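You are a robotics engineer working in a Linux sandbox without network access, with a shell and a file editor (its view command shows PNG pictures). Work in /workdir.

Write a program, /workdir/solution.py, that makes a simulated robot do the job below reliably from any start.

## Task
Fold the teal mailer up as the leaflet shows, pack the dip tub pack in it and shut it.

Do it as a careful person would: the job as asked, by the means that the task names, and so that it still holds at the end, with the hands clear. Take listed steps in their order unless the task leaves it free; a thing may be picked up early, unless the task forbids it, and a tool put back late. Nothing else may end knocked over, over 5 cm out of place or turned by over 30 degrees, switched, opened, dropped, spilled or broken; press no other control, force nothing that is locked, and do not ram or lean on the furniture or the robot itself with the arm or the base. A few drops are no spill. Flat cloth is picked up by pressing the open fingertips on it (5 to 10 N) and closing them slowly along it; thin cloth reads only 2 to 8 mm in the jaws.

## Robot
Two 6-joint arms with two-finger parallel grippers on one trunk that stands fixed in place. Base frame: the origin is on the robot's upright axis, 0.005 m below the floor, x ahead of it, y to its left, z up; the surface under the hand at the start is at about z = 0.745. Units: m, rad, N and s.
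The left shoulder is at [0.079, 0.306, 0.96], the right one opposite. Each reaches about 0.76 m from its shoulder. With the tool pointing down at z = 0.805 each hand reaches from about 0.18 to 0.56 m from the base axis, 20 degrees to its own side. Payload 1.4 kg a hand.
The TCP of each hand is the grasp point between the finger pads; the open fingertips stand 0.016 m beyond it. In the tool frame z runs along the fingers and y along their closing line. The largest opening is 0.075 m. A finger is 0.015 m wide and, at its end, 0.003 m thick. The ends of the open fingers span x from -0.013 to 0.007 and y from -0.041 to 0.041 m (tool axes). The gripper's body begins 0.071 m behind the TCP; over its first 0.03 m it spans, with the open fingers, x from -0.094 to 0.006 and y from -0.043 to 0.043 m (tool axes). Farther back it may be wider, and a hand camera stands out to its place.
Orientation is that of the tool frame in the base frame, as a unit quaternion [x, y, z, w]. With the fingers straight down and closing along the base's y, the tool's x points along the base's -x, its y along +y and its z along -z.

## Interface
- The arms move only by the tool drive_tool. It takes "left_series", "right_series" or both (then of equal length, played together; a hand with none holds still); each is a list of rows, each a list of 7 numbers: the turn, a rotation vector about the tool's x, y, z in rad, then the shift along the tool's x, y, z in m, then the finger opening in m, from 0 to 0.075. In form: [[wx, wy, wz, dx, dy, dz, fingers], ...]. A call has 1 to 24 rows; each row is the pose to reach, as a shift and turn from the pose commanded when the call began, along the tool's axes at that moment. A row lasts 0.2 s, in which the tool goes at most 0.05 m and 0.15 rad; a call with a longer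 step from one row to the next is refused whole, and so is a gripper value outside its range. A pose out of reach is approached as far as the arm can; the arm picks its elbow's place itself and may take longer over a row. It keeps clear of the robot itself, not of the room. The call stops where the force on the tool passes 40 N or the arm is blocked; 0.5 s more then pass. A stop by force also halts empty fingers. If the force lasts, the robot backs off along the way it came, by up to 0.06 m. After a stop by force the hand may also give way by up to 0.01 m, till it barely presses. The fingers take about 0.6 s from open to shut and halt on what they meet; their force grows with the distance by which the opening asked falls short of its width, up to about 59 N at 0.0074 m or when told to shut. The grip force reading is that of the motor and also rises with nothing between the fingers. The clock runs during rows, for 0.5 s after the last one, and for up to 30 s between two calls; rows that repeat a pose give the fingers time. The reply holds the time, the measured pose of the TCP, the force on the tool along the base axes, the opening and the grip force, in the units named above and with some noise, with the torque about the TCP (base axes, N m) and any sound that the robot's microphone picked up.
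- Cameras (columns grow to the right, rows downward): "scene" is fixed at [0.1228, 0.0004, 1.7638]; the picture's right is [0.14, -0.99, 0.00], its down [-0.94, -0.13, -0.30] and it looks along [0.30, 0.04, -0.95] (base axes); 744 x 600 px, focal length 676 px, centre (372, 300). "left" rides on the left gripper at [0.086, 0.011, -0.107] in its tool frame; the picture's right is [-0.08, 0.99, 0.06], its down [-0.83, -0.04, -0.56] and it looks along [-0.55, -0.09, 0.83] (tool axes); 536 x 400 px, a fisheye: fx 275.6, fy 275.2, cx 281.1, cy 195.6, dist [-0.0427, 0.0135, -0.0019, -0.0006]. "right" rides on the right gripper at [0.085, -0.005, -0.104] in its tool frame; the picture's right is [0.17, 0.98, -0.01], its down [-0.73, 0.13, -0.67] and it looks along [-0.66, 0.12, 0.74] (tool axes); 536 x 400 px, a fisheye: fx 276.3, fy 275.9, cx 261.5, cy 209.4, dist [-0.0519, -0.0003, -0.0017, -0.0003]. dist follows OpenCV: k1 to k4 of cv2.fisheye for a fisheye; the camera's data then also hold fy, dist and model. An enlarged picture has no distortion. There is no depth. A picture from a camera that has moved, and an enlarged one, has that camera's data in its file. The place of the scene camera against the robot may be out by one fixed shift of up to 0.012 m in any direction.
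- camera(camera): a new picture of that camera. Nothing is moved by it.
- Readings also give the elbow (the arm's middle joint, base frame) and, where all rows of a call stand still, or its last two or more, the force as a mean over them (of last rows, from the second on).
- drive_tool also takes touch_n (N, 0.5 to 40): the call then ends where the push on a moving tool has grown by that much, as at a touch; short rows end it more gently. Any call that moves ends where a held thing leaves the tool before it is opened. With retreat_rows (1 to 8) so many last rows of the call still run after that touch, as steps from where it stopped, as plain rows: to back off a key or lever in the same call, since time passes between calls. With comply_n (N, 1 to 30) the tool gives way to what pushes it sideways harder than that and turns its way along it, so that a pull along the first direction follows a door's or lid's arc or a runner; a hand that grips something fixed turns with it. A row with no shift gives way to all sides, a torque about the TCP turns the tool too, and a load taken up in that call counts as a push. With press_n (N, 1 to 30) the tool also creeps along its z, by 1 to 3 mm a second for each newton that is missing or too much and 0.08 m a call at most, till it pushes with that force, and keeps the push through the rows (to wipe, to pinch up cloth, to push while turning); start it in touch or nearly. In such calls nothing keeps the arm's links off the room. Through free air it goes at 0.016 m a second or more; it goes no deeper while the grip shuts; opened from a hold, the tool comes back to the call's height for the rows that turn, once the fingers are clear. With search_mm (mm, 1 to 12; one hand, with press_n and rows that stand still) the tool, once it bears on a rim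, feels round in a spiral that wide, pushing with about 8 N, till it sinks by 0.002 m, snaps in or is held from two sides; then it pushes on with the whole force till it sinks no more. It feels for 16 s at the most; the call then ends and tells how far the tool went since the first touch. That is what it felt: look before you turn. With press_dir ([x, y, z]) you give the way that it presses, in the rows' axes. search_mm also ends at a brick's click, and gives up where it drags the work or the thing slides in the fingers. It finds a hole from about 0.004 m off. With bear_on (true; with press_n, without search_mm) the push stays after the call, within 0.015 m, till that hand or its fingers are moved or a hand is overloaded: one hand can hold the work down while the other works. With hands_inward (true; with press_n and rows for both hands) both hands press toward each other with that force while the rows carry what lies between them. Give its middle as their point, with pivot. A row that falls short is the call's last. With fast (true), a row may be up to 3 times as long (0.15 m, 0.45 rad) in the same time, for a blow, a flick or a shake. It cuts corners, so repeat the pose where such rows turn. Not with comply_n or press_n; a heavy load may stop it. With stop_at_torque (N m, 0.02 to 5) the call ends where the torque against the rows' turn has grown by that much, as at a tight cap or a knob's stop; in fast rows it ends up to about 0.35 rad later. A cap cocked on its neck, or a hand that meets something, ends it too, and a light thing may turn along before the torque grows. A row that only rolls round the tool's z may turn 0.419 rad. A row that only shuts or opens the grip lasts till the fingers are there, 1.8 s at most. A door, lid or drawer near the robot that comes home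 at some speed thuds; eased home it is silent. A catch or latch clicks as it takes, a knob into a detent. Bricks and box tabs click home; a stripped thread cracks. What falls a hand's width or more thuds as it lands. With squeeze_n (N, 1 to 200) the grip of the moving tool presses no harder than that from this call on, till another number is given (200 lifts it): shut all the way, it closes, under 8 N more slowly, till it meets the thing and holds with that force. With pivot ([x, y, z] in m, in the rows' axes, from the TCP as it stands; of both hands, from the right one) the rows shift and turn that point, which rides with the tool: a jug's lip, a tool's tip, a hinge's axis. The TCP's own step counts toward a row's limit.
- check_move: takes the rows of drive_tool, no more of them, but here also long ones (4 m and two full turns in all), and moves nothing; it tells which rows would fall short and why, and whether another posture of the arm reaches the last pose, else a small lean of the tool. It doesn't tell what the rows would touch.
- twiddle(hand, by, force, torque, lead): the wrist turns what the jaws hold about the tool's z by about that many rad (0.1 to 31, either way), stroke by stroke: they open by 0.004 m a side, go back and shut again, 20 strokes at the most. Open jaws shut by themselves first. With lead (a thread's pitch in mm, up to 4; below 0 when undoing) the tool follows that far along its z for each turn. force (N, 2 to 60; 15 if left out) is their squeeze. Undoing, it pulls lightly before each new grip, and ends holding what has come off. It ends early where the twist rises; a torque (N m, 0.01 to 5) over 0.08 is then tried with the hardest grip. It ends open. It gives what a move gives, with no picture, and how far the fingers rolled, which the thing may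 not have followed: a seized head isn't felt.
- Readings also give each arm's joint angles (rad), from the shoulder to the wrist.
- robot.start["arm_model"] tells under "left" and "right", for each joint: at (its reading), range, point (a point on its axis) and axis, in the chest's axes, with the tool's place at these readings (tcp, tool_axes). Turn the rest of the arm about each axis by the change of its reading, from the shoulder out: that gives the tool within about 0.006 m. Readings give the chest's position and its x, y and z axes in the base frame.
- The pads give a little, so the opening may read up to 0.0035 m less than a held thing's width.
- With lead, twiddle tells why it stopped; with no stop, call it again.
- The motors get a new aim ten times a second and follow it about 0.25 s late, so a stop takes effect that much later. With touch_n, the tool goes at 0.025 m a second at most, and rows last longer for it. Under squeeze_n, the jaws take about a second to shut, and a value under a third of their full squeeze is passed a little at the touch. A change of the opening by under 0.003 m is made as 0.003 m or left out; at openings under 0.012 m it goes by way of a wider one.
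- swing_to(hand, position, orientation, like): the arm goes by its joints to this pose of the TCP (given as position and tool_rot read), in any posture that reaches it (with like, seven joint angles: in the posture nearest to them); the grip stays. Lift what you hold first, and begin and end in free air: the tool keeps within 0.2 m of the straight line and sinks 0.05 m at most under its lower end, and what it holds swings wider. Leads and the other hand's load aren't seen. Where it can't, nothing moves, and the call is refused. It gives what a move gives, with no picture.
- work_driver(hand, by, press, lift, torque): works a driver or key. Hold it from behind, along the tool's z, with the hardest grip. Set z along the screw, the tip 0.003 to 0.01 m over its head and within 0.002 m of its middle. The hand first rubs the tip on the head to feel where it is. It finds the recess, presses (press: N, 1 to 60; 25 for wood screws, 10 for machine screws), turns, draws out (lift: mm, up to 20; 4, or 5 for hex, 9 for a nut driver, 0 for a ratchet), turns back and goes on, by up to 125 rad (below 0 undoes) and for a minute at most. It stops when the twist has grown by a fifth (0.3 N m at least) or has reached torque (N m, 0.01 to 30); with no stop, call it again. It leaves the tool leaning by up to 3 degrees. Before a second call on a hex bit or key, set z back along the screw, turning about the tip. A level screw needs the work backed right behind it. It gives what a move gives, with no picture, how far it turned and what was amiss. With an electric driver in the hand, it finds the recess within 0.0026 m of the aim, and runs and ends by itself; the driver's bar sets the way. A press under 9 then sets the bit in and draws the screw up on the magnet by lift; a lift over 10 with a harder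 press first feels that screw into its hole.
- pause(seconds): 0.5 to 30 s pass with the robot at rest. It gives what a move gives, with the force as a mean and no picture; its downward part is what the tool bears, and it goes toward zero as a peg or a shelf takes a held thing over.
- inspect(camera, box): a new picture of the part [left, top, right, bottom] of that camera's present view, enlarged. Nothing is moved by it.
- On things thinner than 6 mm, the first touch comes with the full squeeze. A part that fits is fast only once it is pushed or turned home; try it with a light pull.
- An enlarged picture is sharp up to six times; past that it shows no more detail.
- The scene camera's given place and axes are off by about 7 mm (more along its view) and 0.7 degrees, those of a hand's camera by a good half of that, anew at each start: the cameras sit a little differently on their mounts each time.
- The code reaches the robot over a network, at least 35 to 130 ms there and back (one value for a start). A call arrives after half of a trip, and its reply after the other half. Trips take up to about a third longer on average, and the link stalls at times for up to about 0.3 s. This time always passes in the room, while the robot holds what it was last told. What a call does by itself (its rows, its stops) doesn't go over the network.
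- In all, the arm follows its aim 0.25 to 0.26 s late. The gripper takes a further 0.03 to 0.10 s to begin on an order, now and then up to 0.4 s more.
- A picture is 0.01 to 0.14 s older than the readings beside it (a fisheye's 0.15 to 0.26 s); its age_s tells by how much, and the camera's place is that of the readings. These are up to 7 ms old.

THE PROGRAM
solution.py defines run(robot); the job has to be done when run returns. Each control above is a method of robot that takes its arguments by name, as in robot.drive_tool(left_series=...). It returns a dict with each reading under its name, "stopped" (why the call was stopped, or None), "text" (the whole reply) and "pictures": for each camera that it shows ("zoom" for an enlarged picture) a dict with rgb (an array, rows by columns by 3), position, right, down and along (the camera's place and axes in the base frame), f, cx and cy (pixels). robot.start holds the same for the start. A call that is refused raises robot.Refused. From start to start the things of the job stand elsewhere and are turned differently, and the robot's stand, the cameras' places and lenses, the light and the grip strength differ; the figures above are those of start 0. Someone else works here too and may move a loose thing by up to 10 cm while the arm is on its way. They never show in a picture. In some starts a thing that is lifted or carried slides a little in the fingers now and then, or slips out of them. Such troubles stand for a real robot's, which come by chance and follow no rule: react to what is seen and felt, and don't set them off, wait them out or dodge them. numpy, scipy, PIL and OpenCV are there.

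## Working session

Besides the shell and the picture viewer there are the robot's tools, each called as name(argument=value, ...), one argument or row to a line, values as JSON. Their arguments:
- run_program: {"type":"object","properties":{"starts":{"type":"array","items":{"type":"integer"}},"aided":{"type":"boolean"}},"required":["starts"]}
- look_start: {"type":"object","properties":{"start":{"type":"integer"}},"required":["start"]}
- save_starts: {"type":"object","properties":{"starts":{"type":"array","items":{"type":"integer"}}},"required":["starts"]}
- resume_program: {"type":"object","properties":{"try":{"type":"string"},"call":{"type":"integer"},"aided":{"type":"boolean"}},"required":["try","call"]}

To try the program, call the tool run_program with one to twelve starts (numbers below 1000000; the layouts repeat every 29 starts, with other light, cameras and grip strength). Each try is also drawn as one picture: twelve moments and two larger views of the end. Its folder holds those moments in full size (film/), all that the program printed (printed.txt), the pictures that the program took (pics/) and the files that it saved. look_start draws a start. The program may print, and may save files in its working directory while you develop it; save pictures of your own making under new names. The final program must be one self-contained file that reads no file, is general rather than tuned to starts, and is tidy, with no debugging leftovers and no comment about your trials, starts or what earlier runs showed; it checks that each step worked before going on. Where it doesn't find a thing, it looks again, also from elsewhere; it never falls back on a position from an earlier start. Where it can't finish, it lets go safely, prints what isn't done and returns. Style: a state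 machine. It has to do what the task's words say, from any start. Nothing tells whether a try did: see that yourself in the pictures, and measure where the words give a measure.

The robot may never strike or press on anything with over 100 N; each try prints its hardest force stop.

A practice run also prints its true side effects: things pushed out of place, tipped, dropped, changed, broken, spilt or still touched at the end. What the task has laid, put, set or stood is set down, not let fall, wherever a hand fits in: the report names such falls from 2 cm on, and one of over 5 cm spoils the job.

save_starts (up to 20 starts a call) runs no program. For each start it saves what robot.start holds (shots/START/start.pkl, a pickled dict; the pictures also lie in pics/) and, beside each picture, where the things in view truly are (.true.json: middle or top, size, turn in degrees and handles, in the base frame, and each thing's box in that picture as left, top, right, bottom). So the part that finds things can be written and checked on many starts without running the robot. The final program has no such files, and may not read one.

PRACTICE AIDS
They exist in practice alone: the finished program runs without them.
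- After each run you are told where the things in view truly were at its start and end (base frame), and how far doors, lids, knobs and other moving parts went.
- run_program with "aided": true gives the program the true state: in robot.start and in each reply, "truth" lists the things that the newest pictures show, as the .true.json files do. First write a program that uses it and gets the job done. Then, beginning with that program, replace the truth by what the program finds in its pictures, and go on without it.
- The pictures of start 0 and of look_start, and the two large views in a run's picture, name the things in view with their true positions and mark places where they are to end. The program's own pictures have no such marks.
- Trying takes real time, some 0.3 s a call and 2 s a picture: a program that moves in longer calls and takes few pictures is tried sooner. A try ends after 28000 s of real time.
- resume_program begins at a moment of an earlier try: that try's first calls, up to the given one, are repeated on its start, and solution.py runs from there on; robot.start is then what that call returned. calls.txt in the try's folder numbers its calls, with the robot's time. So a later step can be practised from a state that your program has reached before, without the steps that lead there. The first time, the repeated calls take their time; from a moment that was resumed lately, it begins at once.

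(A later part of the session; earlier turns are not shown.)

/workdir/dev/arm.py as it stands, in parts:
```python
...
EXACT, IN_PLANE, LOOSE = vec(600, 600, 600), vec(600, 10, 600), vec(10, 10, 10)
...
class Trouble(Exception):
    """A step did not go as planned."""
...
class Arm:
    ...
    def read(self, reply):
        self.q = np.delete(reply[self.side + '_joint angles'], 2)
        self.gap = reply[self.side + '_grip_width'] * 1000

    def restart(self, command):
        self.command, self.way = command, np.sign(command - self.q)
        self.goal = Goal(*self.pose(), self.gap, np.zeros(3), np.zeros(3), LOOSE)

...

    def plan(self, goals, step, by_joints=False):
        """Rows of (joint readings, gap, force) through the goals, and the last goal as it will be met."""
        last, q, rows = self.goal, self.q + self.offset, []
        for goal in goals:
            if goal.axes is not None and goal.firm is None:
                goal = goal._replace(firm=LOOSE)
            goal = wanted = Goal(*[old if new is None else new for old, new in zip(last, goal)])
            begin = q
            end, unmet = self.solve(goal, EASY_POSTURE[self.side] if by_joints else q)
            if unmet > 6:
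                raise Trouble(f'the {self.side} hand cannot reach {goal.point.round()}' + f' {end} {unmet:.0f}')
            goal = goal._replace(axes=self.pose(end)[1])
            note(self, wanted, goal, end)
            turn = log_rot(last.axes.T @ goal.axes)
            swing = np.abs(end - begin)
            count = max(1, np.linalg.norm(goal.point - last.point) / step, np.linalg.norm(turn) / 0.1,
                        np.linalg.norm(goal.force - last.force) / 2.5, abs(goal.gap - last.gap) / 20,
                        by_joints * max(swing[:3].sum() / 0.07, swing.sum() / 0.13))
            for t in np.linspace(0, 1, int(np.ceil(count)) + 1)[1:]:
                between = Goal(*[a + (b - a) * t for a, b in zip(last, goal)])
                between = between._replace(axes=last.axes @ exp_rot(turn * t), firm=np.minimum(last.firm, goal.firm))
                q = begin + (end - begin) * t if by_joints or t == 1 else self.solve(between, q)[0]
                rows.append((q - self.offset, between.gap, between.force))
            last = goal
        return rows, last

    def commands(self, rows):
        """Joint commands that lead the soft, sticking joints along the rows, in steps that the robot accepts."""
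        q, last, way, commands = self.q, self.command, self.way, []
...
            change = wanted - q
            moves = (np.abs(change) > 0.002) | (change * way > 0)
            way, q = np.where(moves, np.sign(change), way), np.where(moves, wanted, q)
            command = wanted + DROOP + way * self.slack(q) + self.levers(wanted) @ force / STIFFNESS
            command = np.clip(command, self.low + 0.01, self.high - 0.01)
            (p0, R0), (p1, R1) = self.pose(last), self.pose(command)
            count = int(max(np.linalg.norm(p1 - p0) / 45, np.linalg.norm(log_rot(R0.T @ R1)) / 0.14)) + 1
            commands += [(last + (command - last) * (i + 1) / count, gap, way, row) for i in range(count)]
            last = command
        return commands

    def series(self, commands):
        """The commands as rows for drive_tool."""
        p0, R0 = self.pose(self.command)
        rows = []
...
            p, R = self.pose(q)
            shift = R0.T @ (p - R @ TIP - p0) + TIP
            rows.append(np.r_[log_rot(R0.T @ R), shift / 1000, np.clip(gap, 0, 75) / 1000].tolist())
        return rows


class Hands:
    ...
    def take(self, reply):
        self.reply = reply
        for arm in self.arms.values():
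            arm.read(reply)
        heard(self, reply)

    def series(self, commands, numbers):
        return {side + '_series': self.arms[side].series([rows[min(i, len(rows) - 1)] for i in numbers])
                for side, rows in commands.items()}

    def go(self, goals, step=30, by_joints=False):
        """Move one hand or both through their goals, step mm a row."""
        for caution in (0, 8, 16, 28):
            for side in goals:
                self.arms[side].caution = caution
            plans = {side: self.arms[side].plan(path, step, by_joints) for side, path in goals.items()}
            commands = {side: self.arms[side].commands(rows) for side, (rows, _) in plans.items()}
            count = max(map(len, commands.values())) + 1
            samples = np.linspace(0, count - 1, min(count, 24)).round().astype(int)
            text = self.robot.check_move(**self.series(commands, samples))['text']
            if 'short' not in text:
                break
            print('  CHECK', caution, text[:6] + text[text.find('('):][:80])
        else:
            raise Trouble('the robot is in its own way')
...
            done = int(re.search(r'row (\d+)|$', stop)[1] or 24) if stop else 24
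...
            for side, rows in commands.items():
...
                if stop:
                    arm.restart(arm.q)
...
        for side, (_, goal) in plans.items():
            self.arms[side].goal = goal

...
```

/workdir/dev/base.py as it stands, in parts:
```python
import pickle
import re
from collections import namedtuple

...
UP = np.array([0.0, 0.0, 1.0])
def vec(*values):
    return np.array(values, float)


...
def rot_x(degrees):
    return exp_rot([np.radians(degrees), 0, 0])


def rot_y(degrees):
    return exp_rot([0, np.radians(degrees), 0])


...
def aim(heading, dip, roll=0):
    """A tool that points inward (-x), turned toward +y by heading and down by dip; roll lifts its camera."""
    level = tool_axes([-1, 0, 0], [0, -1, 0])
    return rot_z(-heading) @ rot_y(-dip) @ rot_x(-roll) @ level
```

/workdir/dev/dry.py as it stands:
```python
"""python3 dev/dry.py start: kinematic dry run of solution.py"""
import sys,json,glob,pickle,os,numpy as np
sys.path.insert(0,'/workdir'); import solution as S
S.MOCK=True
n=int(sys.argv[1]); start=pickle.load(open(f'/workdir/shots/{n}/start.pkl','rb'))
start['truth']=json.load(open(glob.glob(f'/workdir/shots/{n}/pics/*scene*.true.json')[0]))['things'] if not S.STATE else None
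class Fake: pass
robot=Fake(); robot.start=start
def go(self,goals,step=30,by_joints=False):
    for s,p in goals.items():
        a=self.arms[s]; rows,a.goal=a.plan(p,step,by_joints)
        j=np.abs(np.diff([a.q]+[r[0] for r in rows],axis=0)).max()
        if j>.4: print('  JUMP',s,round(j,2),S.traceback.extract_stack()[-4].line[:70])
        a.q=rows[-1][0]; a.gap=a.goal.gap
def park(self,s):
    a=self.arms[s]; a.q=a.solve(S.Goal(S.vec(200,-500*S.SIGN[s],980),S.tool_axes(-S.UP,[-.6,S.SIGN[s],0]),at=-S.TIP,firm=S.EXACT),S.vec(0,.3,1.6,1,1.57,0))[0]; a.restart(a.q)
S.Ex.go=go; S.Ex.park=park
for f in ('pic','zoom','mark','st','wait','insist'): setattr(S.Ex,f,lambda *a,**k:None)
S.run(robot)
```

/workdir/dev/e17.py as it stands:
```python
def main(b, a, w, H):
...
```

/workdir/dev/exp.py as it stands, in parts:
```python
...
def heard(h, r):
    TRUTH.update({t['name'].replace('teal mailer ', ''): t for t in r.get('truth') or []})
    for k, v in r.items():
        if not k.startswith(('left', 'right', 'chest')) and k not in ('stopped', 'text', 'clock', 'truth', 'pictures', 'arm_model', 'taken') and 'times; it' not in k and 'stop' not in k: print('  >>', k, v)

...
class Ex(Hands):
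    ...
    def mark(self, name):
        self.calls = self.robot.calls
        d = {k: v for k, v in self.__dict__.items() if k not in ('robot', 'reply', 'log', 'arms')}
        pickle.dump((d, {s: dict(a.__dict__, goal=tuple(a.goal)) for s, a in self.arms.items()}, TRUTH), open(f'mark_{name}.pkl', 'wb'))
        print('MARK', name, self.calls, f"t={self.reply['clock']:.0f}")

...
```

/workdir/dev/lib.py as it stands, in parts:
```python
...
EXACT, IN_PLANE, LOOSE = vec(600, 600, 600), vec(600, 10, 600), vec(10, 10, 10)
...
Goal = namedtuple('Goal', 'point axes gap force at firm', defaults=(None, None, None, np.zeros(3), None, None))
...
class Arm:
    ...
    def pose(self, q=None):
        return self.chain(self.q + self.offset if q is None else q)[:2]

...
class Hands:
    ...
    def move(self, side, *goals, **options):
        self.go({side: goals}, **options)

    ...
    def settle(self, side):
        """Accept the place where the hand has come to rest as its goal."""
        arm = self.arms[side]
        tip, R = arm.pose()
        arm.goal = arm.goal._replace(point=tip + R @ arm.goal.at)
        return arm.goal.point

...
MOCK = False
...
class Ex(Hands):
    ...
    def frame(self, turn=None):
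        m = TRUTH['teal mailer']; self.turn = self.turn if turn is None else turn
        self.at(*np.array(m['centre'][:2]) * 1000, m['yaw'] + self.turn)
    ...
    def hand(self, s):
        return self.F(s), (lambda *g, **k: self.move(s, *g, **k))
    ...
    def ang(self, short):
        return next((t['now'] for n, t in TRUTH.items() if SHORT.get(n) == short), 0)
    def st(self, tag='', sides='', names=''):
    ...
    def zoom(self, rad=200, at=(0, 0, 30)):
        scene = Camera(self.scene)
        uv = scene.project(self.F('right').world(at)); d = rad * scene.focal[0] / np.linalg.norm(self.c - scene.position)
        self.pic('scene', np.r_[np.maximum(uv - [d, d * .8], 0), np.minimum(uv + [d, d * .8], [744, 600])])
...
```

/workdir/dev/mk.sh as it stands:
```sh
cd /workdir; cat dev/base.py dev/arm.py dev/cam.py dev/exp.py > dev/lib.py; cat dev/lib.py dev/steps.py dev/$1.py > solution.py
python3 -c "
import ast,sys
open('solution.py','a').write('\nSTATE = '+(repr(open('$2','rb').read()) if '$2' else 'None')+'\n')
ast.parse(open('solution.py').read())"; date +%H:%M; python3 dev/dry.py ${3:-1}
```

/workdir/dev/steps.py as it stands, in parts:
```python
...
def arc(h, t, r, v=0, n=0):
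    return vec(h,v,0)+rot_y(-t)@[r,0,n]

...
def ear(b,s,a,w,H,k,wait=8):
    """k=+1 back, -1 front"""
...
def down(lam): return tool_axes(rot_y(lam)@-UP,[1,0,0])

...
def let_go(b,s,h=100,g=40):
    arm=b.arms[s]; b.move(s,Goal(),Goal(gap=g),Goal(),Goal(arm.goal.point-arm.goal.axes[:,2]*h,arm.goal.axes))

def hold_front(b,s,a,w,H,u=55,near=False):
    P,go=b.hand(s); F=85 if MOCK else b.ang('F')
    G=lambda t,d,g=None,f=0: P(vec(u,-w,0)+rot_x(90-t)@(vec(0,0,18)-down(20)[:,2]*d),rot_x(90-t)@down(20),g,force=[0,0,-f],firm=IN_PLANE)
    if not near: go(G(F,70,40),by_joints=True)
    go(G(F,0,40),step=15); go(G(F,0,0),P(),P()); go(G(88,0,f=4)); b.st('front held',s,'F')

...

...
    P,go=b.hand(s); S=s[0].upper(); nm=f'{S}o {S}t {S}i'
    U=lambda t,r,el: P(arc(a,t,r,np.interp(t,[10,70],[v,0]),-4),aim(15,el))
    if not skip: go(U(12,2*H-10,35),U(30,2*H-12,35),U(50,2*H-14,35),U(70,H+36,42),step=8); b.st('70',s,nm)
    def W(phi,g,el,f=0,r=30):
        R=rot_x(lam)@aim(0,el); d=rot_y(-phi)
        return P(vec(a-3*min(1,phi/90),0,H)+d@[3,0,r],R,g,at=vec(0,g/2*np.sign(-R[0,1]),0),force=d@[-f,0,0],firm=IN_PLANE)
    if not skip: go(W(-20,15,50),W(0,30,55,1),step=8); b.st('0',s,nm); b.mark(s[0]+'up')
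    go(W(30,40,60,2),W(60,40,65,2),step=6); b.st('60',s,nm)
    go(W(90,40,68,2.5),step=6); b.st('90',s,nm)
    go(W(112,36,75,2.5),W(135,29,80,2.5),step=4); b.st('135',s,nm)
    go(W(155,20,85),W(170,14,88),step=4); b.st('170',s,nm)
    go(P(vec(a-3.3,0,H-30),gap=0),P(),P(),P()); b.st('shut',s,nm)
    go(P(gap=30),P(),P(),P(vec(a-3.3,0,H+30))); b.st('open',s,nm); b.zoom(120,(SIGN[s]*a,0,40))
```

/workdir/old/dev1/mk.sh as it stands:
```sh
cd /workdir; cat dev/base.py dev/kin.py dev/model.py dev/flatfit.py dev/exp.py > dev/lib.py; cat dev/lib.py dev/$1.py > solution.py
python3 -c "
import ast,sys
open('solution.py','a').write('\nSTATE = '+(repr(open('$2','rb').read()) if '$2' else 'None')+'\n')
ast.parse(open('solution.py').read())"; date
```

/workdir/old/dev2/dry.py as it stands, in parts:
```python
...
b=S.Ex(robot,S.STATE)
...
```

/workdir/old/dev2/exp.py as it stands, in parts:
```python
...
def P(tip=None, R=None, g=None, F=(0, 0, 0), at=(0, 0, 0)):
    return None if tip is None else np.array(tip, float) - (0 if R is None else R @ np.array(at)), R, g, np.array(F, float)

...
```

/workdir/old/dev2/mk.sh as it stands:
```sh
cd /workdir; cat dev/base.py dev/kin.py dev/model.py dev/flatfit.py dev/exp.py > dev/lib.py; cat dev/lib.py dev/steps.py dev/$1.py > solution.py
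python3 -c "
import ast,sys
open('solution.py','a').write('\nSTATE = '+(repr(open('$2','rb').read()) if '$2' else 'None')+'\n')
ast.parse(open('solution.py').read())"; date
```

resume_program(
  try="041_start1",
  call=52,
  aided=true,
)

```text
start 1: the program ran to its end; ended at 207 s after 76 calls; force stops 0; side effects: tub mailer front is still touched; tub mailer right side is still touched; tub mailer right inner is still touched; picture: runs/051_start1/film.png
truly, at the start (base frame, m): teal mailer middle [0.304, 0.076, 0.737], turned -93.0 degrees; dip tub pack middle [0.604, -0.197, 0.756], turned 151.0 degrees; teal mailer inside top [0.308, 0.076, 0.738], turned -93.0 degrees; teal mailer left outer wall middle [0.311, 0.199, 0.737], turned to -0.0 degrees (shut 90.0, open 0.0); teal mailer left front ear middle [0.234, 0.195, 0.737], turned to -0.0 degrees (shut 90.0, open 0.0); teal mailer left wall top middle [0.313, 0.229, 0.737], turned to 0.0 degrees (shut 90.0, open 0.0); teal mailer left back ear middle [0.387, 0.187, 0.737], turned to 0.0 degrees (shut 90.0, open 0.0); teal mailer left inner wall middle [0.314, 0.259, 0.737], turned to 0.0 degrees (shut 90.0, open 0.0); teal mailer front wall middle [0.227, 0.08, 0.737], turned to -0.0 degrees (shut 90.0, open 0.0); teal mailer back wall middle [0.382, 0.072, 0.737], turned to -0.0 degrees (shut 90.0, open 0.0); teal mailer left lid wing middle [0.465, 0.171, 0.737], turned to 0.0 degrees (shut 90.0, open 0.0); teal mailer lid middle [0.459, 0.068, 0.737], turned to -0.0 degrees (shut 90.0, open 0.0); teal mailer right outer wall middle [0.298, -0.047, 0.737], turned to -0.0 degrees (shut 90.0, open 0.0); teal mailer right front ear middle [0.221, -0.035, 0.737], turned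 to -0.0 degrees (shut 90.0, open 0.0); teal mailer right back ear middle [0.375, -0.043, 0.737], turned to 0.0 degrees (shut 90.0, open 0.0); teal mailer right wall top middle [0.296, -0.077, 0.737], turned to 0.0 degrees (shut 90.0, open 0.0)
truly, at the end (base frame, m): teal mailer middle [0.382, 0.002, 0.737], turned -90.0 degrees; dip tub pack middle [0.604, -0.197, 0.756], turned 151.0 degrees; teal mailer inside top [0.386, 0.002, 0.738], turned -90.0 degrees; teal mailer right wall top middle [0.382, -0.091, 0.792], turned to 74.5 degrees (shut 90.0, open 0.0); teal mailer right inner wall middle [0.382, -0.084, 0.767], turned to 96.4 degrees (shut 90.0, open 0.0); teal mailer right outer wall middle [0.382, -0.094, 0.764], turned to 89.6 degrees (shut 90.0, open 0.0); teal mailer right front ear middle [0.354, -0.091, 0.763], turned to 90.3 degrees (shut 90.0, open 0.0); teal mailer right back ear middle [0.415, -0.091, 0.766], turned to 90.5 degrees (shut 90.0, open 0.0); teal mailer front wall middle [0.331, 0.002, 0.764], turned to 90.2 degrees (shut 90.0, open 0.0); teal mailer left front ear middle [0.331, 0.117, 0.763], turned to 0.0 degrees (shut 90.0, open 0.0); teal mailer right lid wing middle [0.447, -0.102, 0.84], turned to 1.5 degrees (shut 90.0, open 0.0); teal mailer left outer wall middle [0.382, 0.125, 0.737], turned to 0.7 degrees (shut 90.0, open 0.0); teal mailer back wall middle [0.438, 0.002, 0.764], turned to 81.4 degrees (shut 90.0, open 0.0); teal mailer left wall top middle [0.382, 0.155, 0.738], turned to 0.4 degrees (shut 90.0, open 0.0); teal mailer left back ear middle [0.437, 0.117, 0.762], turned to 0.0 degrees (shut 90.0, open 0.0); teal mailer lid middle [0.448, 0.002, 0.84], turned to 1.3 degrees (shut 90.0, open 0.0)
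truly, parts that move: teal mailer left outer wall turns from 90 (shut) to 0 (open) degrees: -0 at the start, -0.2 to 0.8 on the way, 0.7 at the end; teal mailer left front ear turns from 90 (shut) to 0 (open) degrees: -0 at the start, -0 to -0 on the way, 0 at the end; teal mailer left wall top turns from 90 (shut) to 0 (open) degrees: 0 at the start, 0 to 0.4 on the way, 0.4 at the end; teal mailer left back ear turns from 90 (shut) to 0 (open) degrees: 0 at the start, -0.9 to 0.3 on the way, 0 at the end; teal mailer left inner wall turns from 90 (shut) to 0 (open) degrees: 0 at the start, 0 to 0.2 on the way, 0.2 at the end; teal mailer front wall turns from 90 (shut) to 0 (open) degrees: -0 at the start, -3.3 to 107.5 on the way, 90.2 at the end; teal mailer back wall turns from 90 (shut) to 0 (open) degrees: -0 at the start, -0 to 136.3 on the way, 81.4 at the end; teal mailer left lid wing turns from 90 (shut) to 0 (open) degrees: 0 at the start, 0 to 0.8 on the way, 0.8 at the end
open l[15 66 74] e[0 2 1] F[0 0 -2] g75.0 m[0 96 47]-112/119 B=117 F=3 
140 l[15 109 43] e[0 -1 -3] F[0 0 -1] g75.0 m[1 110 38]-112/140 B=134 lid=5 
150 l[14 110 42] e[-1 -5 5] F[0 1 -2] g75.0 m[0 111 37]-112/141 
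157 l[14 111 40] e[-1 -8 11] F[0 1 -7] g75.0 m[0 111 37]-112/141 
waited l[14 111 40] e[-1 -8 11] F[0 1 -7] g75.0 m[0 111 37]-112/141 
rest l[17 26 68] e[2 -6 -4] F[0 0 1] g75.0 m[-2 68 52]-112/88 B=87 lid=1 
MARK back 63 t=101
regrip l[49 33 119] e[-1 -1 0] F[0 0 1] g2.1 m[-1 44 51]-112/81 B=80 
placed l[50 -19 100] e[0 -1 1] F[0 1 -1] g2.1 m[0 20 42]-91/55 B=70 F=0 
down l[48 -39 19] e[-2 6 2] F[0 0 -2] g2.1 m[2 8 0]-90 F=108 
MARK front 76 t=120
pre r[123 -65 32] e[-1 1 0] F[1 0 1] m[0 0 0]-90 F=90 
90 r[102 -16 30] e[3 2 -2] F[-1 0 0] m[-1 10 0]-88 F=88 Rfe=79 
150 r[61 -25 35] e[-1 4 3] F[-2 -2 -1] m[-1 10 0]-89 Rfe=164 
rest m[-1 9 0]-89 Rfe=98 
pre r[112 74 18] e[-3 -4 -2] F[1 0 1] m[0 0 0]-89 
90 r[102 23 17] e[3 -4 -3] F[-2 1 -1] m[3 -6 0]-91 B=78 Rbe=88 
150 r[66 33 21] e[-1 1 1] F[-1 2 -1] m[2 -5 0]-90 B=70 Rbe=159 
rest m[2 -5 0]-90 B=69 Rbe=96 
MARK rears 96 t=165
lifted m[1 -4 17]-90/19 F=70 
under r[196 -22 3] e[1 -2 -2] F[-1 0 0] m[0 -6 0]-90 B=69 F=90 Ri=4 Ro=8 Rt=4 
set m[0 0 0]-90 Ri=1 Ro=18 Rt=1 
erect r[107 50 112] e[1 4 0] F[0 -1 0] m[0 0 0]-90 B=93 lid=3 Rw=3 
erected m[0 0 0]-90 B=80 lid=3 
70 r[132 -2 81] e[1 -2 -2] F[0 0 0] m[0 0 0]-90 Ri=4 Ro=65 Rt=5 
0 r[97 -3 83] e[-2 -3 -1] F[-1 0 -1] g30.4 m[0 0 0]-90 Ri=4 Ro=88 Rt=5 
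MARK rup 120 t=200
60 r[71 -3 71] e[2 -3 -1] F[-2 1 -5] g39.5 m[0 0 0]-90 Rfe=100 Ri=12 Ro=91 Rt=50 
90 r[67 -2 56] e[4 -2 0] F[-2 1 -6] g39.5 m[0 0 0]-90 Ri=22 Ro=91 Rt=73 
135 r[69 3 38] e[-1 3 4] F[1 1 -5] g28.3 m[0 0 0]-90 Rfe=98 Ri=60 Ro=91 Rt=76 
  >> stopped in row 6 (right hand) the held thing left the tool; the commanded pose is now the measured one
ERR Trouble('a move was stopped: stopped in row 6 (right hand): the held thing left the tool; the commanded pose is now the measured one') side go(W(155,20,85),W(170,14,88),step=4); b.st('170',s,nm)
err l[48 -51 20] e[0 -3 2] F[0 0 -4] g2.1 r[75 5 33] e[5 5 -1] F[-1 1 -4] g12.6 m[0 0 0]-90 Rbe=90 Rfe=90 Ri=96 Rt=74
```

```bash
cd /workdir && python3 - <<'E'
s=open('dev/arm.py').read()
old=s[s.index("        for first in range(0, count, 24):"):s.index("        for side, (_, goal) in plans.items():")]
new='''        while count:
            self.take(self.robot.drive_tool(**self.series(commands, range(min(count, 24)))))
            stop = self.reply['stopped']
            done = int(re.search(r'row (\\d+)|$', stop)[1] or 24) if stop else 24
            count = max(0, count - done)
            for side, rows in commands.items():
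                arm, commands[side] = self.arms[side], rows[done:] or rows[-1:]
                arm.command, _, arm.way, _ = rows[:done][-1]
                if stop:
                    arm.restart(arm.q)
                    commands[side] = arm.commands([row for *_, row in commands[side]])
                    count = max(count, len(commands[side]) + 1)
            if stop and 'left the tool' not in stop:
                raise Trouble('a move was ' + stop)
            if stop: print('  STOP', stop[:60])
'''
s=s.replace(old,new)
s=s.replace("""        for wanted, gap, force in rows:
            change""","""        for row in rows:
            wanted, gap, force = row
            change""")
s=s.replace("/ count, gap, way) for i","/ count, gap, way, row) for i").replace("for q, gap, _ in commands:","for q, gap, *_ in commands:")
open('dev/arm.py','w').write(s)
s=open('dev/base.py').read().replace("import pickle\n","import pickle\nimport re\n"); open('dev/base.py','w').write(s)
s=open('dev/exp.py').read().replace("'arm_model', 'taken'): print","'arm_model', 'taken') and 'times; it' not in k and 'stop' not in k: print"); open('dev/exp.py','w').write(s)
s=open('dev/steps.py').read()
s=s.replace("def side(b,s,a,w,H,lam=25,v=-20):","def side(b,s,a,w,H,lam=25,v=-20,skip=False):")
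s=s.replace("    go(U(12,2*H-10,35),U(30","    if not skip: go(U(12,2*H-10,35),U(30").replace("    go(W(-20,15,50),W(0,30","    if not skip: go(W(-20,15,50),W(0,30")
open('dev/steps.py','w').write(s)
open('dev/e17.py','w').write('''def main(b, a, w, H):
    d=a,w,H; side(b,'right',*d,skip=True); b.mark('rside')
''')
E
sh dev/mk.sh e17 runs/051_start1/mark_rup.pkl
```

```text
09:13
dry ok
```

resume_program(
  try="051_start1",
  call=120,
  aided=true,
)

```text
start 1: the program ran to its end; ended at 213 s after 14 calls; force stops 0; side effects: tub mailer front is still touched; picture: runs/052_start1/film.png
truly, at the start (base frame, m): teal mailer middle [0.304, 0.076, 0.737], turned -93.0 degrees; dip tub pack middle [0.604, -0.197, 0.756], turned 151.0 degrees; teal mailer inside top [0.308, 0.076, 0.738], turned -93.0 degrees; teal mailer left outer wall middle [0.311, 0.199, 0.737], turned to -0.0 degrees (shut 90.0, open 0.0); teal mailer left front ear middle [0.234, 0.195, 0.737], turned to -0.0 degrees (shut 90.0, open 0.0); teal mailer left wall top middle [0.313, 0.229, 0.737], turned to 0.0 degrees (shut 90.0, open 0.0); teal mailer left back ear middle [0.387, 0.187, 0.737], turned to 0.0 degrees (shut 90.0, open 0.0); teal mailer left inner wall middle [0.314, 0.259, 0.737], turned to 0.0 degrees (shut 90.0, open 0.0); teal mailer front wall middle [0.227, 0.08, 0.737], turned to -0.0 degrees (shut 90.0, open 0.0); teal mailer back wall middle [0.382, 0.072, 0.737], turned to -0.0 degrees (shut 90.0, open 0.0); teal mailer left lid wing middle [0.465, 0.171, 0.737], turned to 0.0 degrees (shut 90.0, open 0.0); teal mailer lid middle [0.459, 0.068, 0.737], turned to -0.0 degrees (shut 90.0, open 0.0); teal mailer right outer wall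 middle [0.298, -0.047, 0.737], turned to -0.0 degrees (shut 90.0, open 0.0); teal mailer right front ear middle [0.221, -0.035, 0.737], turned to -0.0 degrees (shut 90.0, open 0.0); teal mailer right back ear middle [0.375, -0.043, 0.737], turned to 0.0 degrees (shut 90.0, open 0.0); teal mailer right wall top middle [0.296, -0.077, 0.737], turned to 0.0 degrees (shut 90.0, open 0.0)
truly, at the end (base frame, m): teal mailer middle [0.383, 0.002, 0.737], turned -90.0 degrees; dip tub pack middle [0.604, -0.197, 0.756], turned 151.0 degrees; teal mailer inside top [0.386, 0.002, 0.739], turned -90.0 degrees; teal mailer right inner wall middle [0.383, -0.105, 0.799], turned to 58.8 degrees (shut 90.0, open 0.0); teal mailer front wall middle [0.331, 0.002, 0.764], turned to 90.2 degrees (shut 90.0, open 0.0); teal mailer left front ear middle [0.331, 0.117, 0.763], turned to 0.0 degrees (shut 90.0, open 0.0); teal mailer right wall top middle [0.383, -0.128, 0.783], turned to 41.2 degrees (shut 90.0, open 0.0); teal mailer right lid wing middle [0.451, -0.102, 0.84], turned to 1.5 degrees (shut 90.0, open 0.0); teal mailer right front ear middle [0.354, -0.091, 0.763], turned to 89.6 degrees (shut 90.0, open 0.0); teal mailer right back ear middle [0.416, -0.091, 0.766], turned to 88.4 degrees (shut 90.0, open 0.0); teal mailer right outer wall middle [0.383, -0.111, 0.758], turned to 51.2 degrees (shut 90.0, open 0.0); teal mailer left outer wall middle [0.382, 0.125, 0.737], turned to 0.6 degrees (shut 90.0, open 0.0); teal mailer left wall top middle [0.382, 0.155, 0.738], turned to 0.4 degrees (shut 90.0, open 0.0); teal mailer lid middle [0.451, 0.002, 0.839], turned to 1.1 degrees (shut 90.0, open 0.0); teal mailer back wall middle [0.439, 0.002, 0.764], turned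 to 79.7 degrees (shut 90.0, open 0.0); teal mailer left back ear middle [0.438, 0.117, 0.762], turned to 0.0 degrees (shut 90.0, open 0.0)
truly, parts that move: teal mailer left outer wall turns from 90 (shut) to 0 (open) degrees: -0 at the start, -0.2 to 0.8 on the way, 0.6 at the end; teal mailer left front ear turns from 90 (shut) to 0 (open) degrees: -0 at the start, -0 to -0 on the way, 0 at the end; teal mailer left wall top turns from 90 (shut) to 0 (open) degrees: 0 at the start, 0 to 0.4 on the way, 0.4 at the end; teal mailer left back ear turns from 90 (shut) to 0 (open) degrees: 0 at the start, -0.9 to 0.3 on the way, 0 at the end; teal mailer left inner wall turns from 90 (shut) to 0 (open) degrees: 0 at the start, 0 to 0.2 on the way, 0.2 at the end; teal mailer front wall turns from 90 (shut) to 0 (open) degrees: -0 at the start, -2.2 to 107.5 on the way, 90.2 at the end; teal mailer back wall turns from 90 (shut) to 0 (open) degrees: -0 at the start, -0 to 136.3 on the way, 79.7 at the end; teal mailer left lid wing turns from 90 (shut) to 0 (open) degrees: 0 at the start, 0 to 0.8 on the way, 0.8 at the end
60 r[71 -3 70] e[2 -3 -1] F[-2 0 -3] g39.5 m[0 0 0]-90 Rfe=100 Ri=12 Ro=91 Rt=51 
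90 r[68 -3 56] e[5 -3 -1] F[-2 1 -6] g39.5 m[0 0 0]-90 Ri=23 Ro=91 Rt=73 
135 r[69 3 38] e[-1 3 4] F[1 1 -5] g28.3 m[0 0 0]-90 Rfe=98 Ri=60 Ro=91 Rt=76 
  STOP stopped in row 6 (right hand): the held thing left the tool;
170 r[82 4 32] e[-2 4 7] F[-1 1 -4] g13.0 m[0 0 0]-90 Rbe=90 Rfe=91 Ri=97 Ro=89 Rt=74 
shut r[91 4 31] e[-2 4 7] F[-1 1 -5] g8.7 m[0 0 0]-90 B=82 Ri=111 Ro=90 Rt=69 
open r[87 1 87] e[-6 1 3] F[1 0 -1] g30.1 m[0 1 0]-90 B=80 Ri=59 Ro=51 Rt=41 
MARK rside 134 t=213
```

```bash
cd /workdir && python3 - <<'E'
s=open('dev/arm.py').read()
s=s.replace("def go(self, goals, step=30, by_joints=False):","def go(self, goals, step=30, by_joints=False, **options):")
s=s.replace("drive_tool(**self.series(commands, range(min(count, 24))))","drive_tool(**self.series(commands, range(min(count, 24))), **options)")
open('dev/arm.py','w').write(s)
s=open('dev/dry.py').read().replace("by_joints=False):","by_joints=False,**o):"); open('dev/dry.py','w').write(s)
open('dev/e17.py','w').write('''def main(b, a, w, H):
    s='right'; P,go=b.hand(s); nm='Ro Rt Ri B'; lam=25
    def W(phi,g,el,f=0,r=30,dn=0):
        R=rot_x(lam)@aim(0,el); d=rot_y(-phi)
        return P(vec(a-3*min(1,phi/90),0,H)+d@[3,0,r],R,g,at=vec(0,g/2*np.sign(-R[0,1]),0),force=d@[-f,0,0]-dn*UP,firm=IN_PLANE)
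    go(W(30,40,60,2),W(60,40,65,2),W(90,40,68,2.5),step=6); b.st('90',s,nm); b.mark('r90')
    go(W(112,36,75,2.5),W(135,29,80,2.5,dn=2),step=4); b.st('135',s,nm)
    go(W(155,20,85,dn=6),W(170,14,88,dn=8),step=4,squeeze_n=10); b.st('170',s,nm)
    for f in (10,16,22,28):
        go(P(vec(a-3.3,0,H-35),gap=0,force=[0,0,-f]),P(force=[0,0,-f])); b.st(f'shut{f}',s,nm)
    go(P(),P(),P(),squeeze_n=200); b.st('full',s,nm)
    go(P(gap=30),P(),P(),P(vec(a-3.3,0,H+30))); b.st('open',s,nm)
''')
E
sh dev/mk.sh e17 runs/051_start1/mark_rup.pkl
```

```text
09:19
dry ok
```

resume_program(
  try="051_start1",
  call=120,
  aided=true,
)

```text
start 1: the program ran to its end; ended at 220 s after 18 calls; force stops 0; side effects: tub mailer front is still touched; picture: runs/053_start1/film.png
truly, at the start (base frame, m): teal mailer middle [0.304, 0.076, 0.737], turned -93.0 degrees; dip tub pack middle [0.604, -0.197, 0.756], turned 151.0 degrees; teal mailer inside top [0.308, 0.076, 0.738], turned -93.0 degrees; teal mailer left outer wall middle [0.311, 0.199, 0.737], turned to -0.0 degrees (shut 90.0, open 0.0); teal mailer left front ear middle [0.234, 0.195, 0.737], turned to -0.0 degrees (shut 90.0, open 0.0); teal mailer left wall top middle [0.313, 0.229, 0.737], turned to 0.0 degrees (shut 90.0, open 0.0); teal mailer left back ear middle [0.387, 0.187, 0.737], turned to 0.0 degrees (shut 90.0, open 0.0); teal mailer left inner wall middle [0.314, 0.259, 0.737], turned to 0.0 degrees (shut 90.0, open 0.0); teal mailer front wall middle [0.227, 0.08, 0.737], turned to -0.0 degrees (shut 90.0, open 0.0); teal mailer back wall middle [0.382, 0.072, 0.737], turned to -0.0 degrees (shut 90.0, open 0.0); teal mailer left lid wing middle [0.465, 0.171,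 0.737], turned to 0.0 degrees (shut 90.0, open 0.0); teal mailer lid middle [0.459, 0.068, 0.737], turned to -0.0 degrees (shut 90.0, open 0.0); teal mailer right outer wall middle [0.298, -0.047, 0.737], turned to -0.0 degrees (shut 90.0, open 0.0); teal mailer right front ear middle [0.221, -0.035, 0.737], turned to -0.0 degrees (shut 90.0, open 0.0); teal mailer right back ear middle [0.375, -0.043, 0.737], turned to 0.0 degrees (shut 90.0, open 0.0); teal mailer right wall top middle [0.296, -0.077, 0.737], turned to 0.0 degrees (shut 90.0, open 0.0)
truly, at the end (base frame, m): teal mailer middle [0.383, -0.003, 0.738], turned -90.0 degrees; dip tub pack middle [0.604, -0.197, 0.756], turned 151.0 degrees; teal mailer inside top [0.386, -0.003, 0.74], turned -90.0 degrees; teal mailer right inner wall middle [0.383, -0.107, 0.799], turned to 64.3 degrees (shut 90.0, open 0.0); teal mailer front wall middle [0.332, -0.002, 0.765], turned to 90.1 degrees (shut 90.0, open 0.0); teal mailer left front ear middle [0.332, 0.113, 0.762], turned to 0.0 degrees (shut 90.0, open 0.0); teal mailer right wall top middle [0.383, -0.132, 0.786], turned to 40.7 degrees (shut 90.0, open 0.0); teal mailer right front ear middle [0.354, -0.095, 0.765], turned to 89.4 degrees (shut 90.0, open 0.0); teal mailer right lid wing middle [0.452, -0.105, 0.842], turned to 1.4 degrees (shut 90.0, open 0.0); teal mailer right back ear middle [0.416, -0.095, 0.769], turned to 88.7 degrees (shut 90.0, open 0.0); teal mailer right outer wall middle [0.383, -0.115, 0.761], turned to 51.4 degrees (shut 90.0, open 0.0); teal mailer left outer wall middle [0.383, 0.12, 0.737], turned to 0.9 degrees (shut 90.0, open 0.0); teal mailer left wall top middle [0.383, 0.151, 0.737], turned to 0.4 degrees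 (shut 90.0, open 0.0); teal mailer lid middle [0.453, -0.001, 0.84], turned to 0.5 degrees (shut 90.0, open 0.0); teal mailer back wall middle [0.439, -0.002, 0.765], turned to 79.3 degrees (shut 90.0, open 0.0); teal mailer left back ear middle [0.439, 0.113, 0.762], turned to 0.0 degrees (shut 90.0, open 0.0)
truly, parts that move: teal mailer left outer wall turns from 90 (shut) to 0 (open) degrees: -0 at the start, -0 to 0.9 on the way, 0.9 at the end; teal mailer left front ear turns from 90 (shut) to 0 (open) degrees: -0 at the start, -0 to -0 on the way, 0 at the end; teal mailer left wall top turns from 90 (shut) to 0 (open) degrees: 0 at the start, 0 to 0.4 on the way, 0.4 at the end; teal mailer left back ear turns from 90 (shut) to 0 (open) degrees: 0 at the start, 0 to 0 on the way, 0 at the end; teal mailer left inner wall turns from 90 (shut) to 0 (open) degrees: 0 at the start, 0 to 0.2 on the way, 0.2 at the end; teal mailer front wall turns from 90 (shut) to 0 (open) degrees: -0 at the start, -0 to 90.4 on the way, 90.1 at the end; teal mailer back wall turns from 90 (shut) to 0 (open) degrees: -0 at the start, -0 to 82 on the way, 79.3 at the end; teal mailer left lid wing turns from 90 (shut) to 0 (open) degrees: 0 at the start, 0 to 0 on the way, 0 at the end
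90 r[67 -3 55] e[4 -3 -1] F[-1 0 -4] g39.5 m[0 0 0]-90 B=80 Rfe=100 Ri=25 Ro=91 Rt=73 
MARK r90 122 t=202
135 r[71 2 34] e[1 2 -1] F[2 0 -3] g28.4 m[0 0 0]-90 B=81 Rfe=98 Ri=69 Ro=90 Rt=75 
170 r[83 -1 21] e[-2 -1 -4] F[1 -1 -5] g14.4 m[0 0 0]-90 B=81 Rbe=89 Rfe=89 Ri=98 Ro=89 Rt=74 
shut10 r[92 -1 16] e[-1 -1 -2] F[1 0 -8] g12.5 m[0 0 0]-90 B=81 Ri=104 Ro=90 Rt=71 
shut16 r[93 -3 14] e[0 -3 -5] F[1 -1 -12] g11.0 m[0 0 0]-90 B=81 Ri=106 Ro=90 Rt=70 
shut22 r[95 -3 13] e[2 -3 -6] F[1 -1 -18] g10.2 m[0 0 0]-90 B=82 Ri=108 Ro=90 Rt=70 
shut28 r[96 -10 0] e[4 -10 -18] F[2 -2 -19] g9.5 m[1 0 0]-90 B=82 Ri=109 Ro=90 Rt=71 
full r[97 -4 8] e[4 -4 -11] F[0 -1 5] g8.6 m[5 0 2]-90/1 B=82 Ri=109 Ro=90 Rt=71 
open r[90 1 86] e[-3 1 2] F[0 0 -1] g30.0 m[5 1 1]-90/1 B=79 lid=0 Ri=64 Ro=51 Rt=41
```

```bash
cd /workdir && python3 - <<'E'
s=open('dev/steps.py').read()
s=s.replace("rot_x(90-t)@down(20),g,force=[0,0,-f],firm=IN_PLANE)","rot_x(90-t)@down(20),g,force=[0,0,-f],firm=EXACT)")
i=s.index('def side(')
s=s[:i]+'''def comb(b,s,a,w,H,f=5):
    P,go=b.hand(s); B=70 if MOCK else b.ang('B'); top=.705*H+(.295*H-3.5)*12.5/(w-4.5)*2
    def C(t,up=0,f=0):
        p=vec(a-7,w,up)+rot_x(t-90)@[0,17-w,top]; g=p[1]+13
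        return P(p-[0,g/2+2,0],aim(10,45,90),g,at=vec(-24,0,-17),force=[0,0,-f],firm=EXACT)
    go(C(B,35)); go(C(B,5),C(B,0,.5),C((B+90)/2,0,1),C(90,0,1),step=4); b.st('comb',s,'B F'); go(C(90,0,f)); b.st('comb',s,'B F')

def roll_goal(P,a,H,phi,g,el,f=0,r=30,t=90,lam=25,n=0):
    R=rot_x(lam)@aim(0,el); d=rot_y(90-t-phi)
    return P(vec(a,0,0)+rot_y(90-t)@[-3*min(1,phi/90),0,H]+d@[3+n,0,r],R,g,at=vec(0,g/2*np.sign(-R[0,1]),0),force=d@[-f,0,0],firm=IN_PLANE)

def crease_side(b,s,a,w,H,v=-20):
    P,go=b.hand(s); S=s[0].upper(); nm=f'{S}o {S}t {S}i'; W=lambda *x,**k: roll_goal(P,a,H,*x,**k)
    U=lambda t,r,el: P(arc(a,t,r,np.interp(t,[10,70],[v,0]),-4),aim(15,el))
    go(U(12,2*H-10,35),U(30,2*H-12,35),U(50,2*H-14,35),U(70,H+36,42),step=8); b.st('70',s,nm)
    go(W(-20,15,50),W(0,30,55,1),step=8); b.st('0',s,nm); b.mark(s[0]+'up')
    go(W(30,40,60,2),W(60,40,65,2),step=6); b.st('60',s,nm)

def lock_side(b,s,a,w,H,again=False):
    P,go=b.hand(s); S=s[0].upper(); nm=f'{S}o {S}t {S}i'; W=lambda *x,**k: roll_goal(P,a,H,*x,**k)
    if again:
        go(W(95,55,45,t=50,n=45),by_joints=True); go(W(95,55,45,t=50,n=3),step=15); go(W(92,48,55,t=70,n=2),step=6); b.st('again',s,nm)
    go(W(90,40,68,2.5),step=6); b.st('90',s,nm+' B F')
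    go(W(112,36,75,2.5),W(135,29,80,2.5),step=4); b.st('135',s,nm)
    go(W(155,20,85),W(170,14,88),step=4); b.st('170',s,nm)
    go(P(vec(a-3.3,0,H-30),gap=0),P(),P(),P()); b.st('shut',s,nm+' B F')
    go(P(gap=30),P(),P(),P(vec(a-3.3,0,H+30))); b.st('open',s,nm)
'''
open('dev/steps.py','w').write(s)
open('dev/e17.py','w').write('''def main(b, a, w, H):
    d=a,w,H; b.frame(); P,go=b.hand('right'); go(P([a+20,-20,H+70]))
    hold_front(b,'right',*d,u=60); let_go(b,'left'); b.frame()
    P,go=b.hand('left'); go(P([a+100,-40,130],aim(20,50),0),by_joints=True)
    ear(b,'left',*d,-1); b.frame(); ear(b,'left',*d,1); b.frame(); b.mark('lears')
    comb(b,'left',*d); b.zoom(120,(-a,0,40)); let_go(b,'right'); b.st('combed','l','B F'); b.frame(); b.mark('comb')
    lock_side(b,'right',*d,again=True); b.mark('rside')
''')
E
sh dev/mk.sh e17 runs/052_start1/mark_rside.pkl
```

```text
09:23
ERR Trouble('the left hand cannot reach [392.  91. 826.] [0.24 0.47 2.24 0.08 0.86 2.09] 35') comb go(C(B,35)); go(C(B,5),C(B,0,.5),C((B+90)/2,0,1),C(90,0,1),step=4); b.st('comb',s,'B F'); 
```

resume_program(
  try="052_start1",
  call=134,
  aided=true,
)

```text
start 1: the program ran to its end; ended at 219 s after 8 calls; force stops 0; side effects: tub mailer front is still touched; picture: runs/054_start1/film.png
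truly, at the start (base frame, m): teal mailer middle [0.304, 0.076, 0.737], turned -93.0 degrees; dip tub pack middle [0.604, -0.197, 0.756], turned 151.0 degrees; teal mailer inside top [0.308, 0.076, 0.738], turned -93.0 degrees; teal mailer left outer wall middle [0.311, 0.199, 0.737], turned to -0.0 degrees (shut 90.0, open 0.0); teal mailer left front ear middle [0.234, 0.195, 0.737], turned to -0.0 degrees (shut 90.0, open 0.0); teal mailer left wall top middle [0.313, 0.229, 0.737], turned to 0.0 degrees (shut 90.0, open 0.0); teal mailer left back ear middle [0.387, 0.187, 0.737], turned to 0.0 degrees (shut 90.0, open 0.0); teal mailer left inner wall middle [0.314, 0.259, 0.737], turned to 0.0 degrees (shut 90.0, open 0.0); teal mailer front wall middle [0.227, 0.08, 0.737], turned to -0.0 degrees (shut 90.0, open 0.0); teal mailer back wall middle [0.382, 0.072, 0.737], turned to -0.0 degrees (shut 90.0, open 0.0); teal mailer left lid wing middle [0.465, 0.171, 0.737], turned to 0.0 degrees (shut 90.0, open 0.0); teal mailer lid middle [0.459, 0.068, 0.737], turned to -0.0 degrees (shut 90.0, open 0.0); teal mailer right outer wall middle [0.298, -0.047, 0.737], turned to -0.0 degrees (shut 90.0, open 0.0); teal mailer right front ear middle [0.221, -0.035, 0.737], turned to -0.0 degrees (shut 90.0, open 0.0); teal mailer right back ear middle [0.375, -0.043, 0.737], turned to 0.0 degrees (shut 90.0, open 0.0); teal mailer right wall top middle [0.296, -0.077, 0.737], turned to 0.0 degrees (shut 90.0, open 0.0)
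truly, at the end (base frame, m): teal mailer middle [0.383, 0.002, 0.737], turned -90.0 degrees; dip tub pack middle [0.604, -0.197, 0.756], turned 151.0 degrees; teal mailer inside top [0.386, 0.002, 0.739], turned -90.0 degrees; teal mailer front wall middle [0.332, 0.002, 0.764], turned to 90.1 degrees (shut 90.0, open 0.0); teal mailer left front ear middle [0.332, 0.117, 0.763], turned to 0.0 degrees (shut 90.0, open 0.0); teal mailer right inner wall middle [0.383, -0.105, 0.799], turned to 58.8 degrees (shut 90.0, open 0.0); teal mailer right front ear middle [0.354, -0.091, 0.763], turned to 89.6 degrees (shut 90.0, open 0.0); teal mailer right wall top middle [0.383, -0.128, 0.783], turned to 41.2 degrees (shut 90.0, open 0.0); teal mailer left outer wall middle [0.383, 0.125, 0.737], turned to 0.6 degrees (shut 90.0, open 0.0); teal mailer right outer wall middle [0.383, -0.111, 0.758], turned to 51.1 degrees (shut 90.0, open 0.0); teal mailer right back ear middle [0.416, -0.091, 0.766], turned to 88.4 degrees (shut 90.0, open 0.0); teal mailer left wall top middle [0.382, 0.155, 0.738], turned to 0.4 degrees (shut 90.0, open 0.0); teal mailer right lid wing middle [0.451, -0.102, 0.839], turned to 1.5 degrees (shut 90.0, open 0.0); teal mailer back wall middle [0.439, 0.002, 0.764], turned to 79.7 degrees (shut 90.0, open 0.0); teal mailer left back ear middle [0.438, 0.117, 0.762], turned to 0.0 degrees (shut 90.0, open 0.0); teal mailer left inner wall middle [0.382, 0.185, 0.738], turned to 0.2 degrees (shut 90.0, open 0.0)
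truly, parts that move: teal mailer left outer wall turns from 90 (shut) to 0 (open) degrees: -0 at the start, -0 to 0.7 on the way, 0.6 at the end; teal mailer left front ear turns from 90 (shut) to 0 (open) degrees: -0 at the start, -0 to -0 on the way, 0 at the end; teal mailer left wall top turns from 90 (shut) to 0 (open) degrees: 0 at the start, 0 to 0.4 on the way, 0.4 at the end; teal mailer left back ear turns from 90 (shut) to 0 (open) degrees: 0 at the start, 0 to 0 on the way, 0 at the end; teal mailer left inner wall turns from 90 (shut) to 0 (open) degrees: 0 at the start, 0 to 0.2 on the way, 0.2 at the end; teal mailer front wall turns from 90 (shut) to 0 (open) degrees: -0 at the start, -0 to 90.2 on the way, 90.1 at the end; teal mailer back wall turns from 90 (shut) to 0 (open) degrees: -0 at the start, -0 to 81.8 on the way, 79.7 at the end; teal mailer left lid wing turns from 90 (shut) to 0 (open) degrees: 0 at the start, 0 to 0 on the way, 0 at the end
  CHECK 0 right (row 4: the arm would meet the other arm; short by 0.011 m and 0.0 rad; no clear
  CHECK 8 right (row 4: the arm would meet the other arm; short by 0.011 m and 0.0 rad; no clear
  CHECK 16 right (row 4: the arm would meet the other arm; short by 0.011 m and 0.0 rad; no clear
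  CHECK 28 right (row 4: the arm would meet the other arm; short by 0.011 m and 0.0 rad; no clear
ERR Trouble('the robot is in its own way') hold_front go(G(F,0,40),step=15); go(G(F,0,0),P(),P()); go(G(88,0,f=4)); b.st('front held',s,'F')
err l[48 -52 20] e[0 -3 2] F[0 0 -4] g2.1 r[84 -52 83] e[0 -1 0] F[0 0 0] g39.0 m[0 0 0]-90
```

```bash
cd /workdir && python3 - <<'E'
s=open('dev/steps.py').read()
i=s.index('def comb('); j=s.index('def roll_goal(')
s=s[:i]+s[j:]
s=s.replace("""b.st('shut',s,nm+' B F')
    go(P(gap=30),P(),P(),P(vec(a-3.3,0,H+30))); b.st('open',s,nm)
""","""b.st('shut',s,nm+' B F')

def grip_here(b,s,f):
    arm=b.arms[s]; b.settle(s); b.move(s,Goal(axes=arm.pose()[1],firm=EXACT,force=vec(0,0,-f)))
""")
open('dev/steps.py','w').write(s)
open('dev/e17.py','w').write('''def main(b, a, w, H):
    d=a,w,H; lock_side(b,'right',*d); grip_here(b,'right',10); let_go(b,'left',80); b.st('free','r','F B'); b.frame()
    P,go=b.hand('left'); go(P([a+100,-40,130],aim(20,50),0),by_joints=True)
    ear(b,'left',*d,-1); b.frame(); ear(b,'left',*d,1); b.frame(); b.mark('lears')
    P,go=b.hand('left'); R=rot_x(30)@aim(0,85); nm='F B Rt Ri Ro'
    C=lambda z,g=None,f=0: P([a-5,5,z],R,g,force=[0,0,-f],firm=EXACT)
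    go(C(75,30)); go(C(15),step=12); go(C(15,0),P(),P(),P(),squeeze_n=8); b.st('gripped','l',nm)
    b.move('right',Goal(force=vec(0,0,-4)),Goal(gap=14,force=vec(0,0,-4)),Goal(force=vec(0,0,-4))); b.st('loose','r',nm)
    for z,f in ((8,4),(4,10),(4,18)): go(C(z,0,f),step=4); b.st(f'comb{f}','l',nm)
    b.mark('comb')
    b.move('right',Goal(force=vec(0,0,-10))); b.st('pull','r',nm)
    b.move('right',*[Goal(gap=0,force=vec(0,0,-10))]*3); b.st('shut','r',nm)
    let_go(b,'right',70,30); b.st('open','r',nm); b.mark('rside')
''')
E
sh dev/mk.sh e17 runs/053_start1/mark_r90.pkl
```

```text
09:30
dry ok
```

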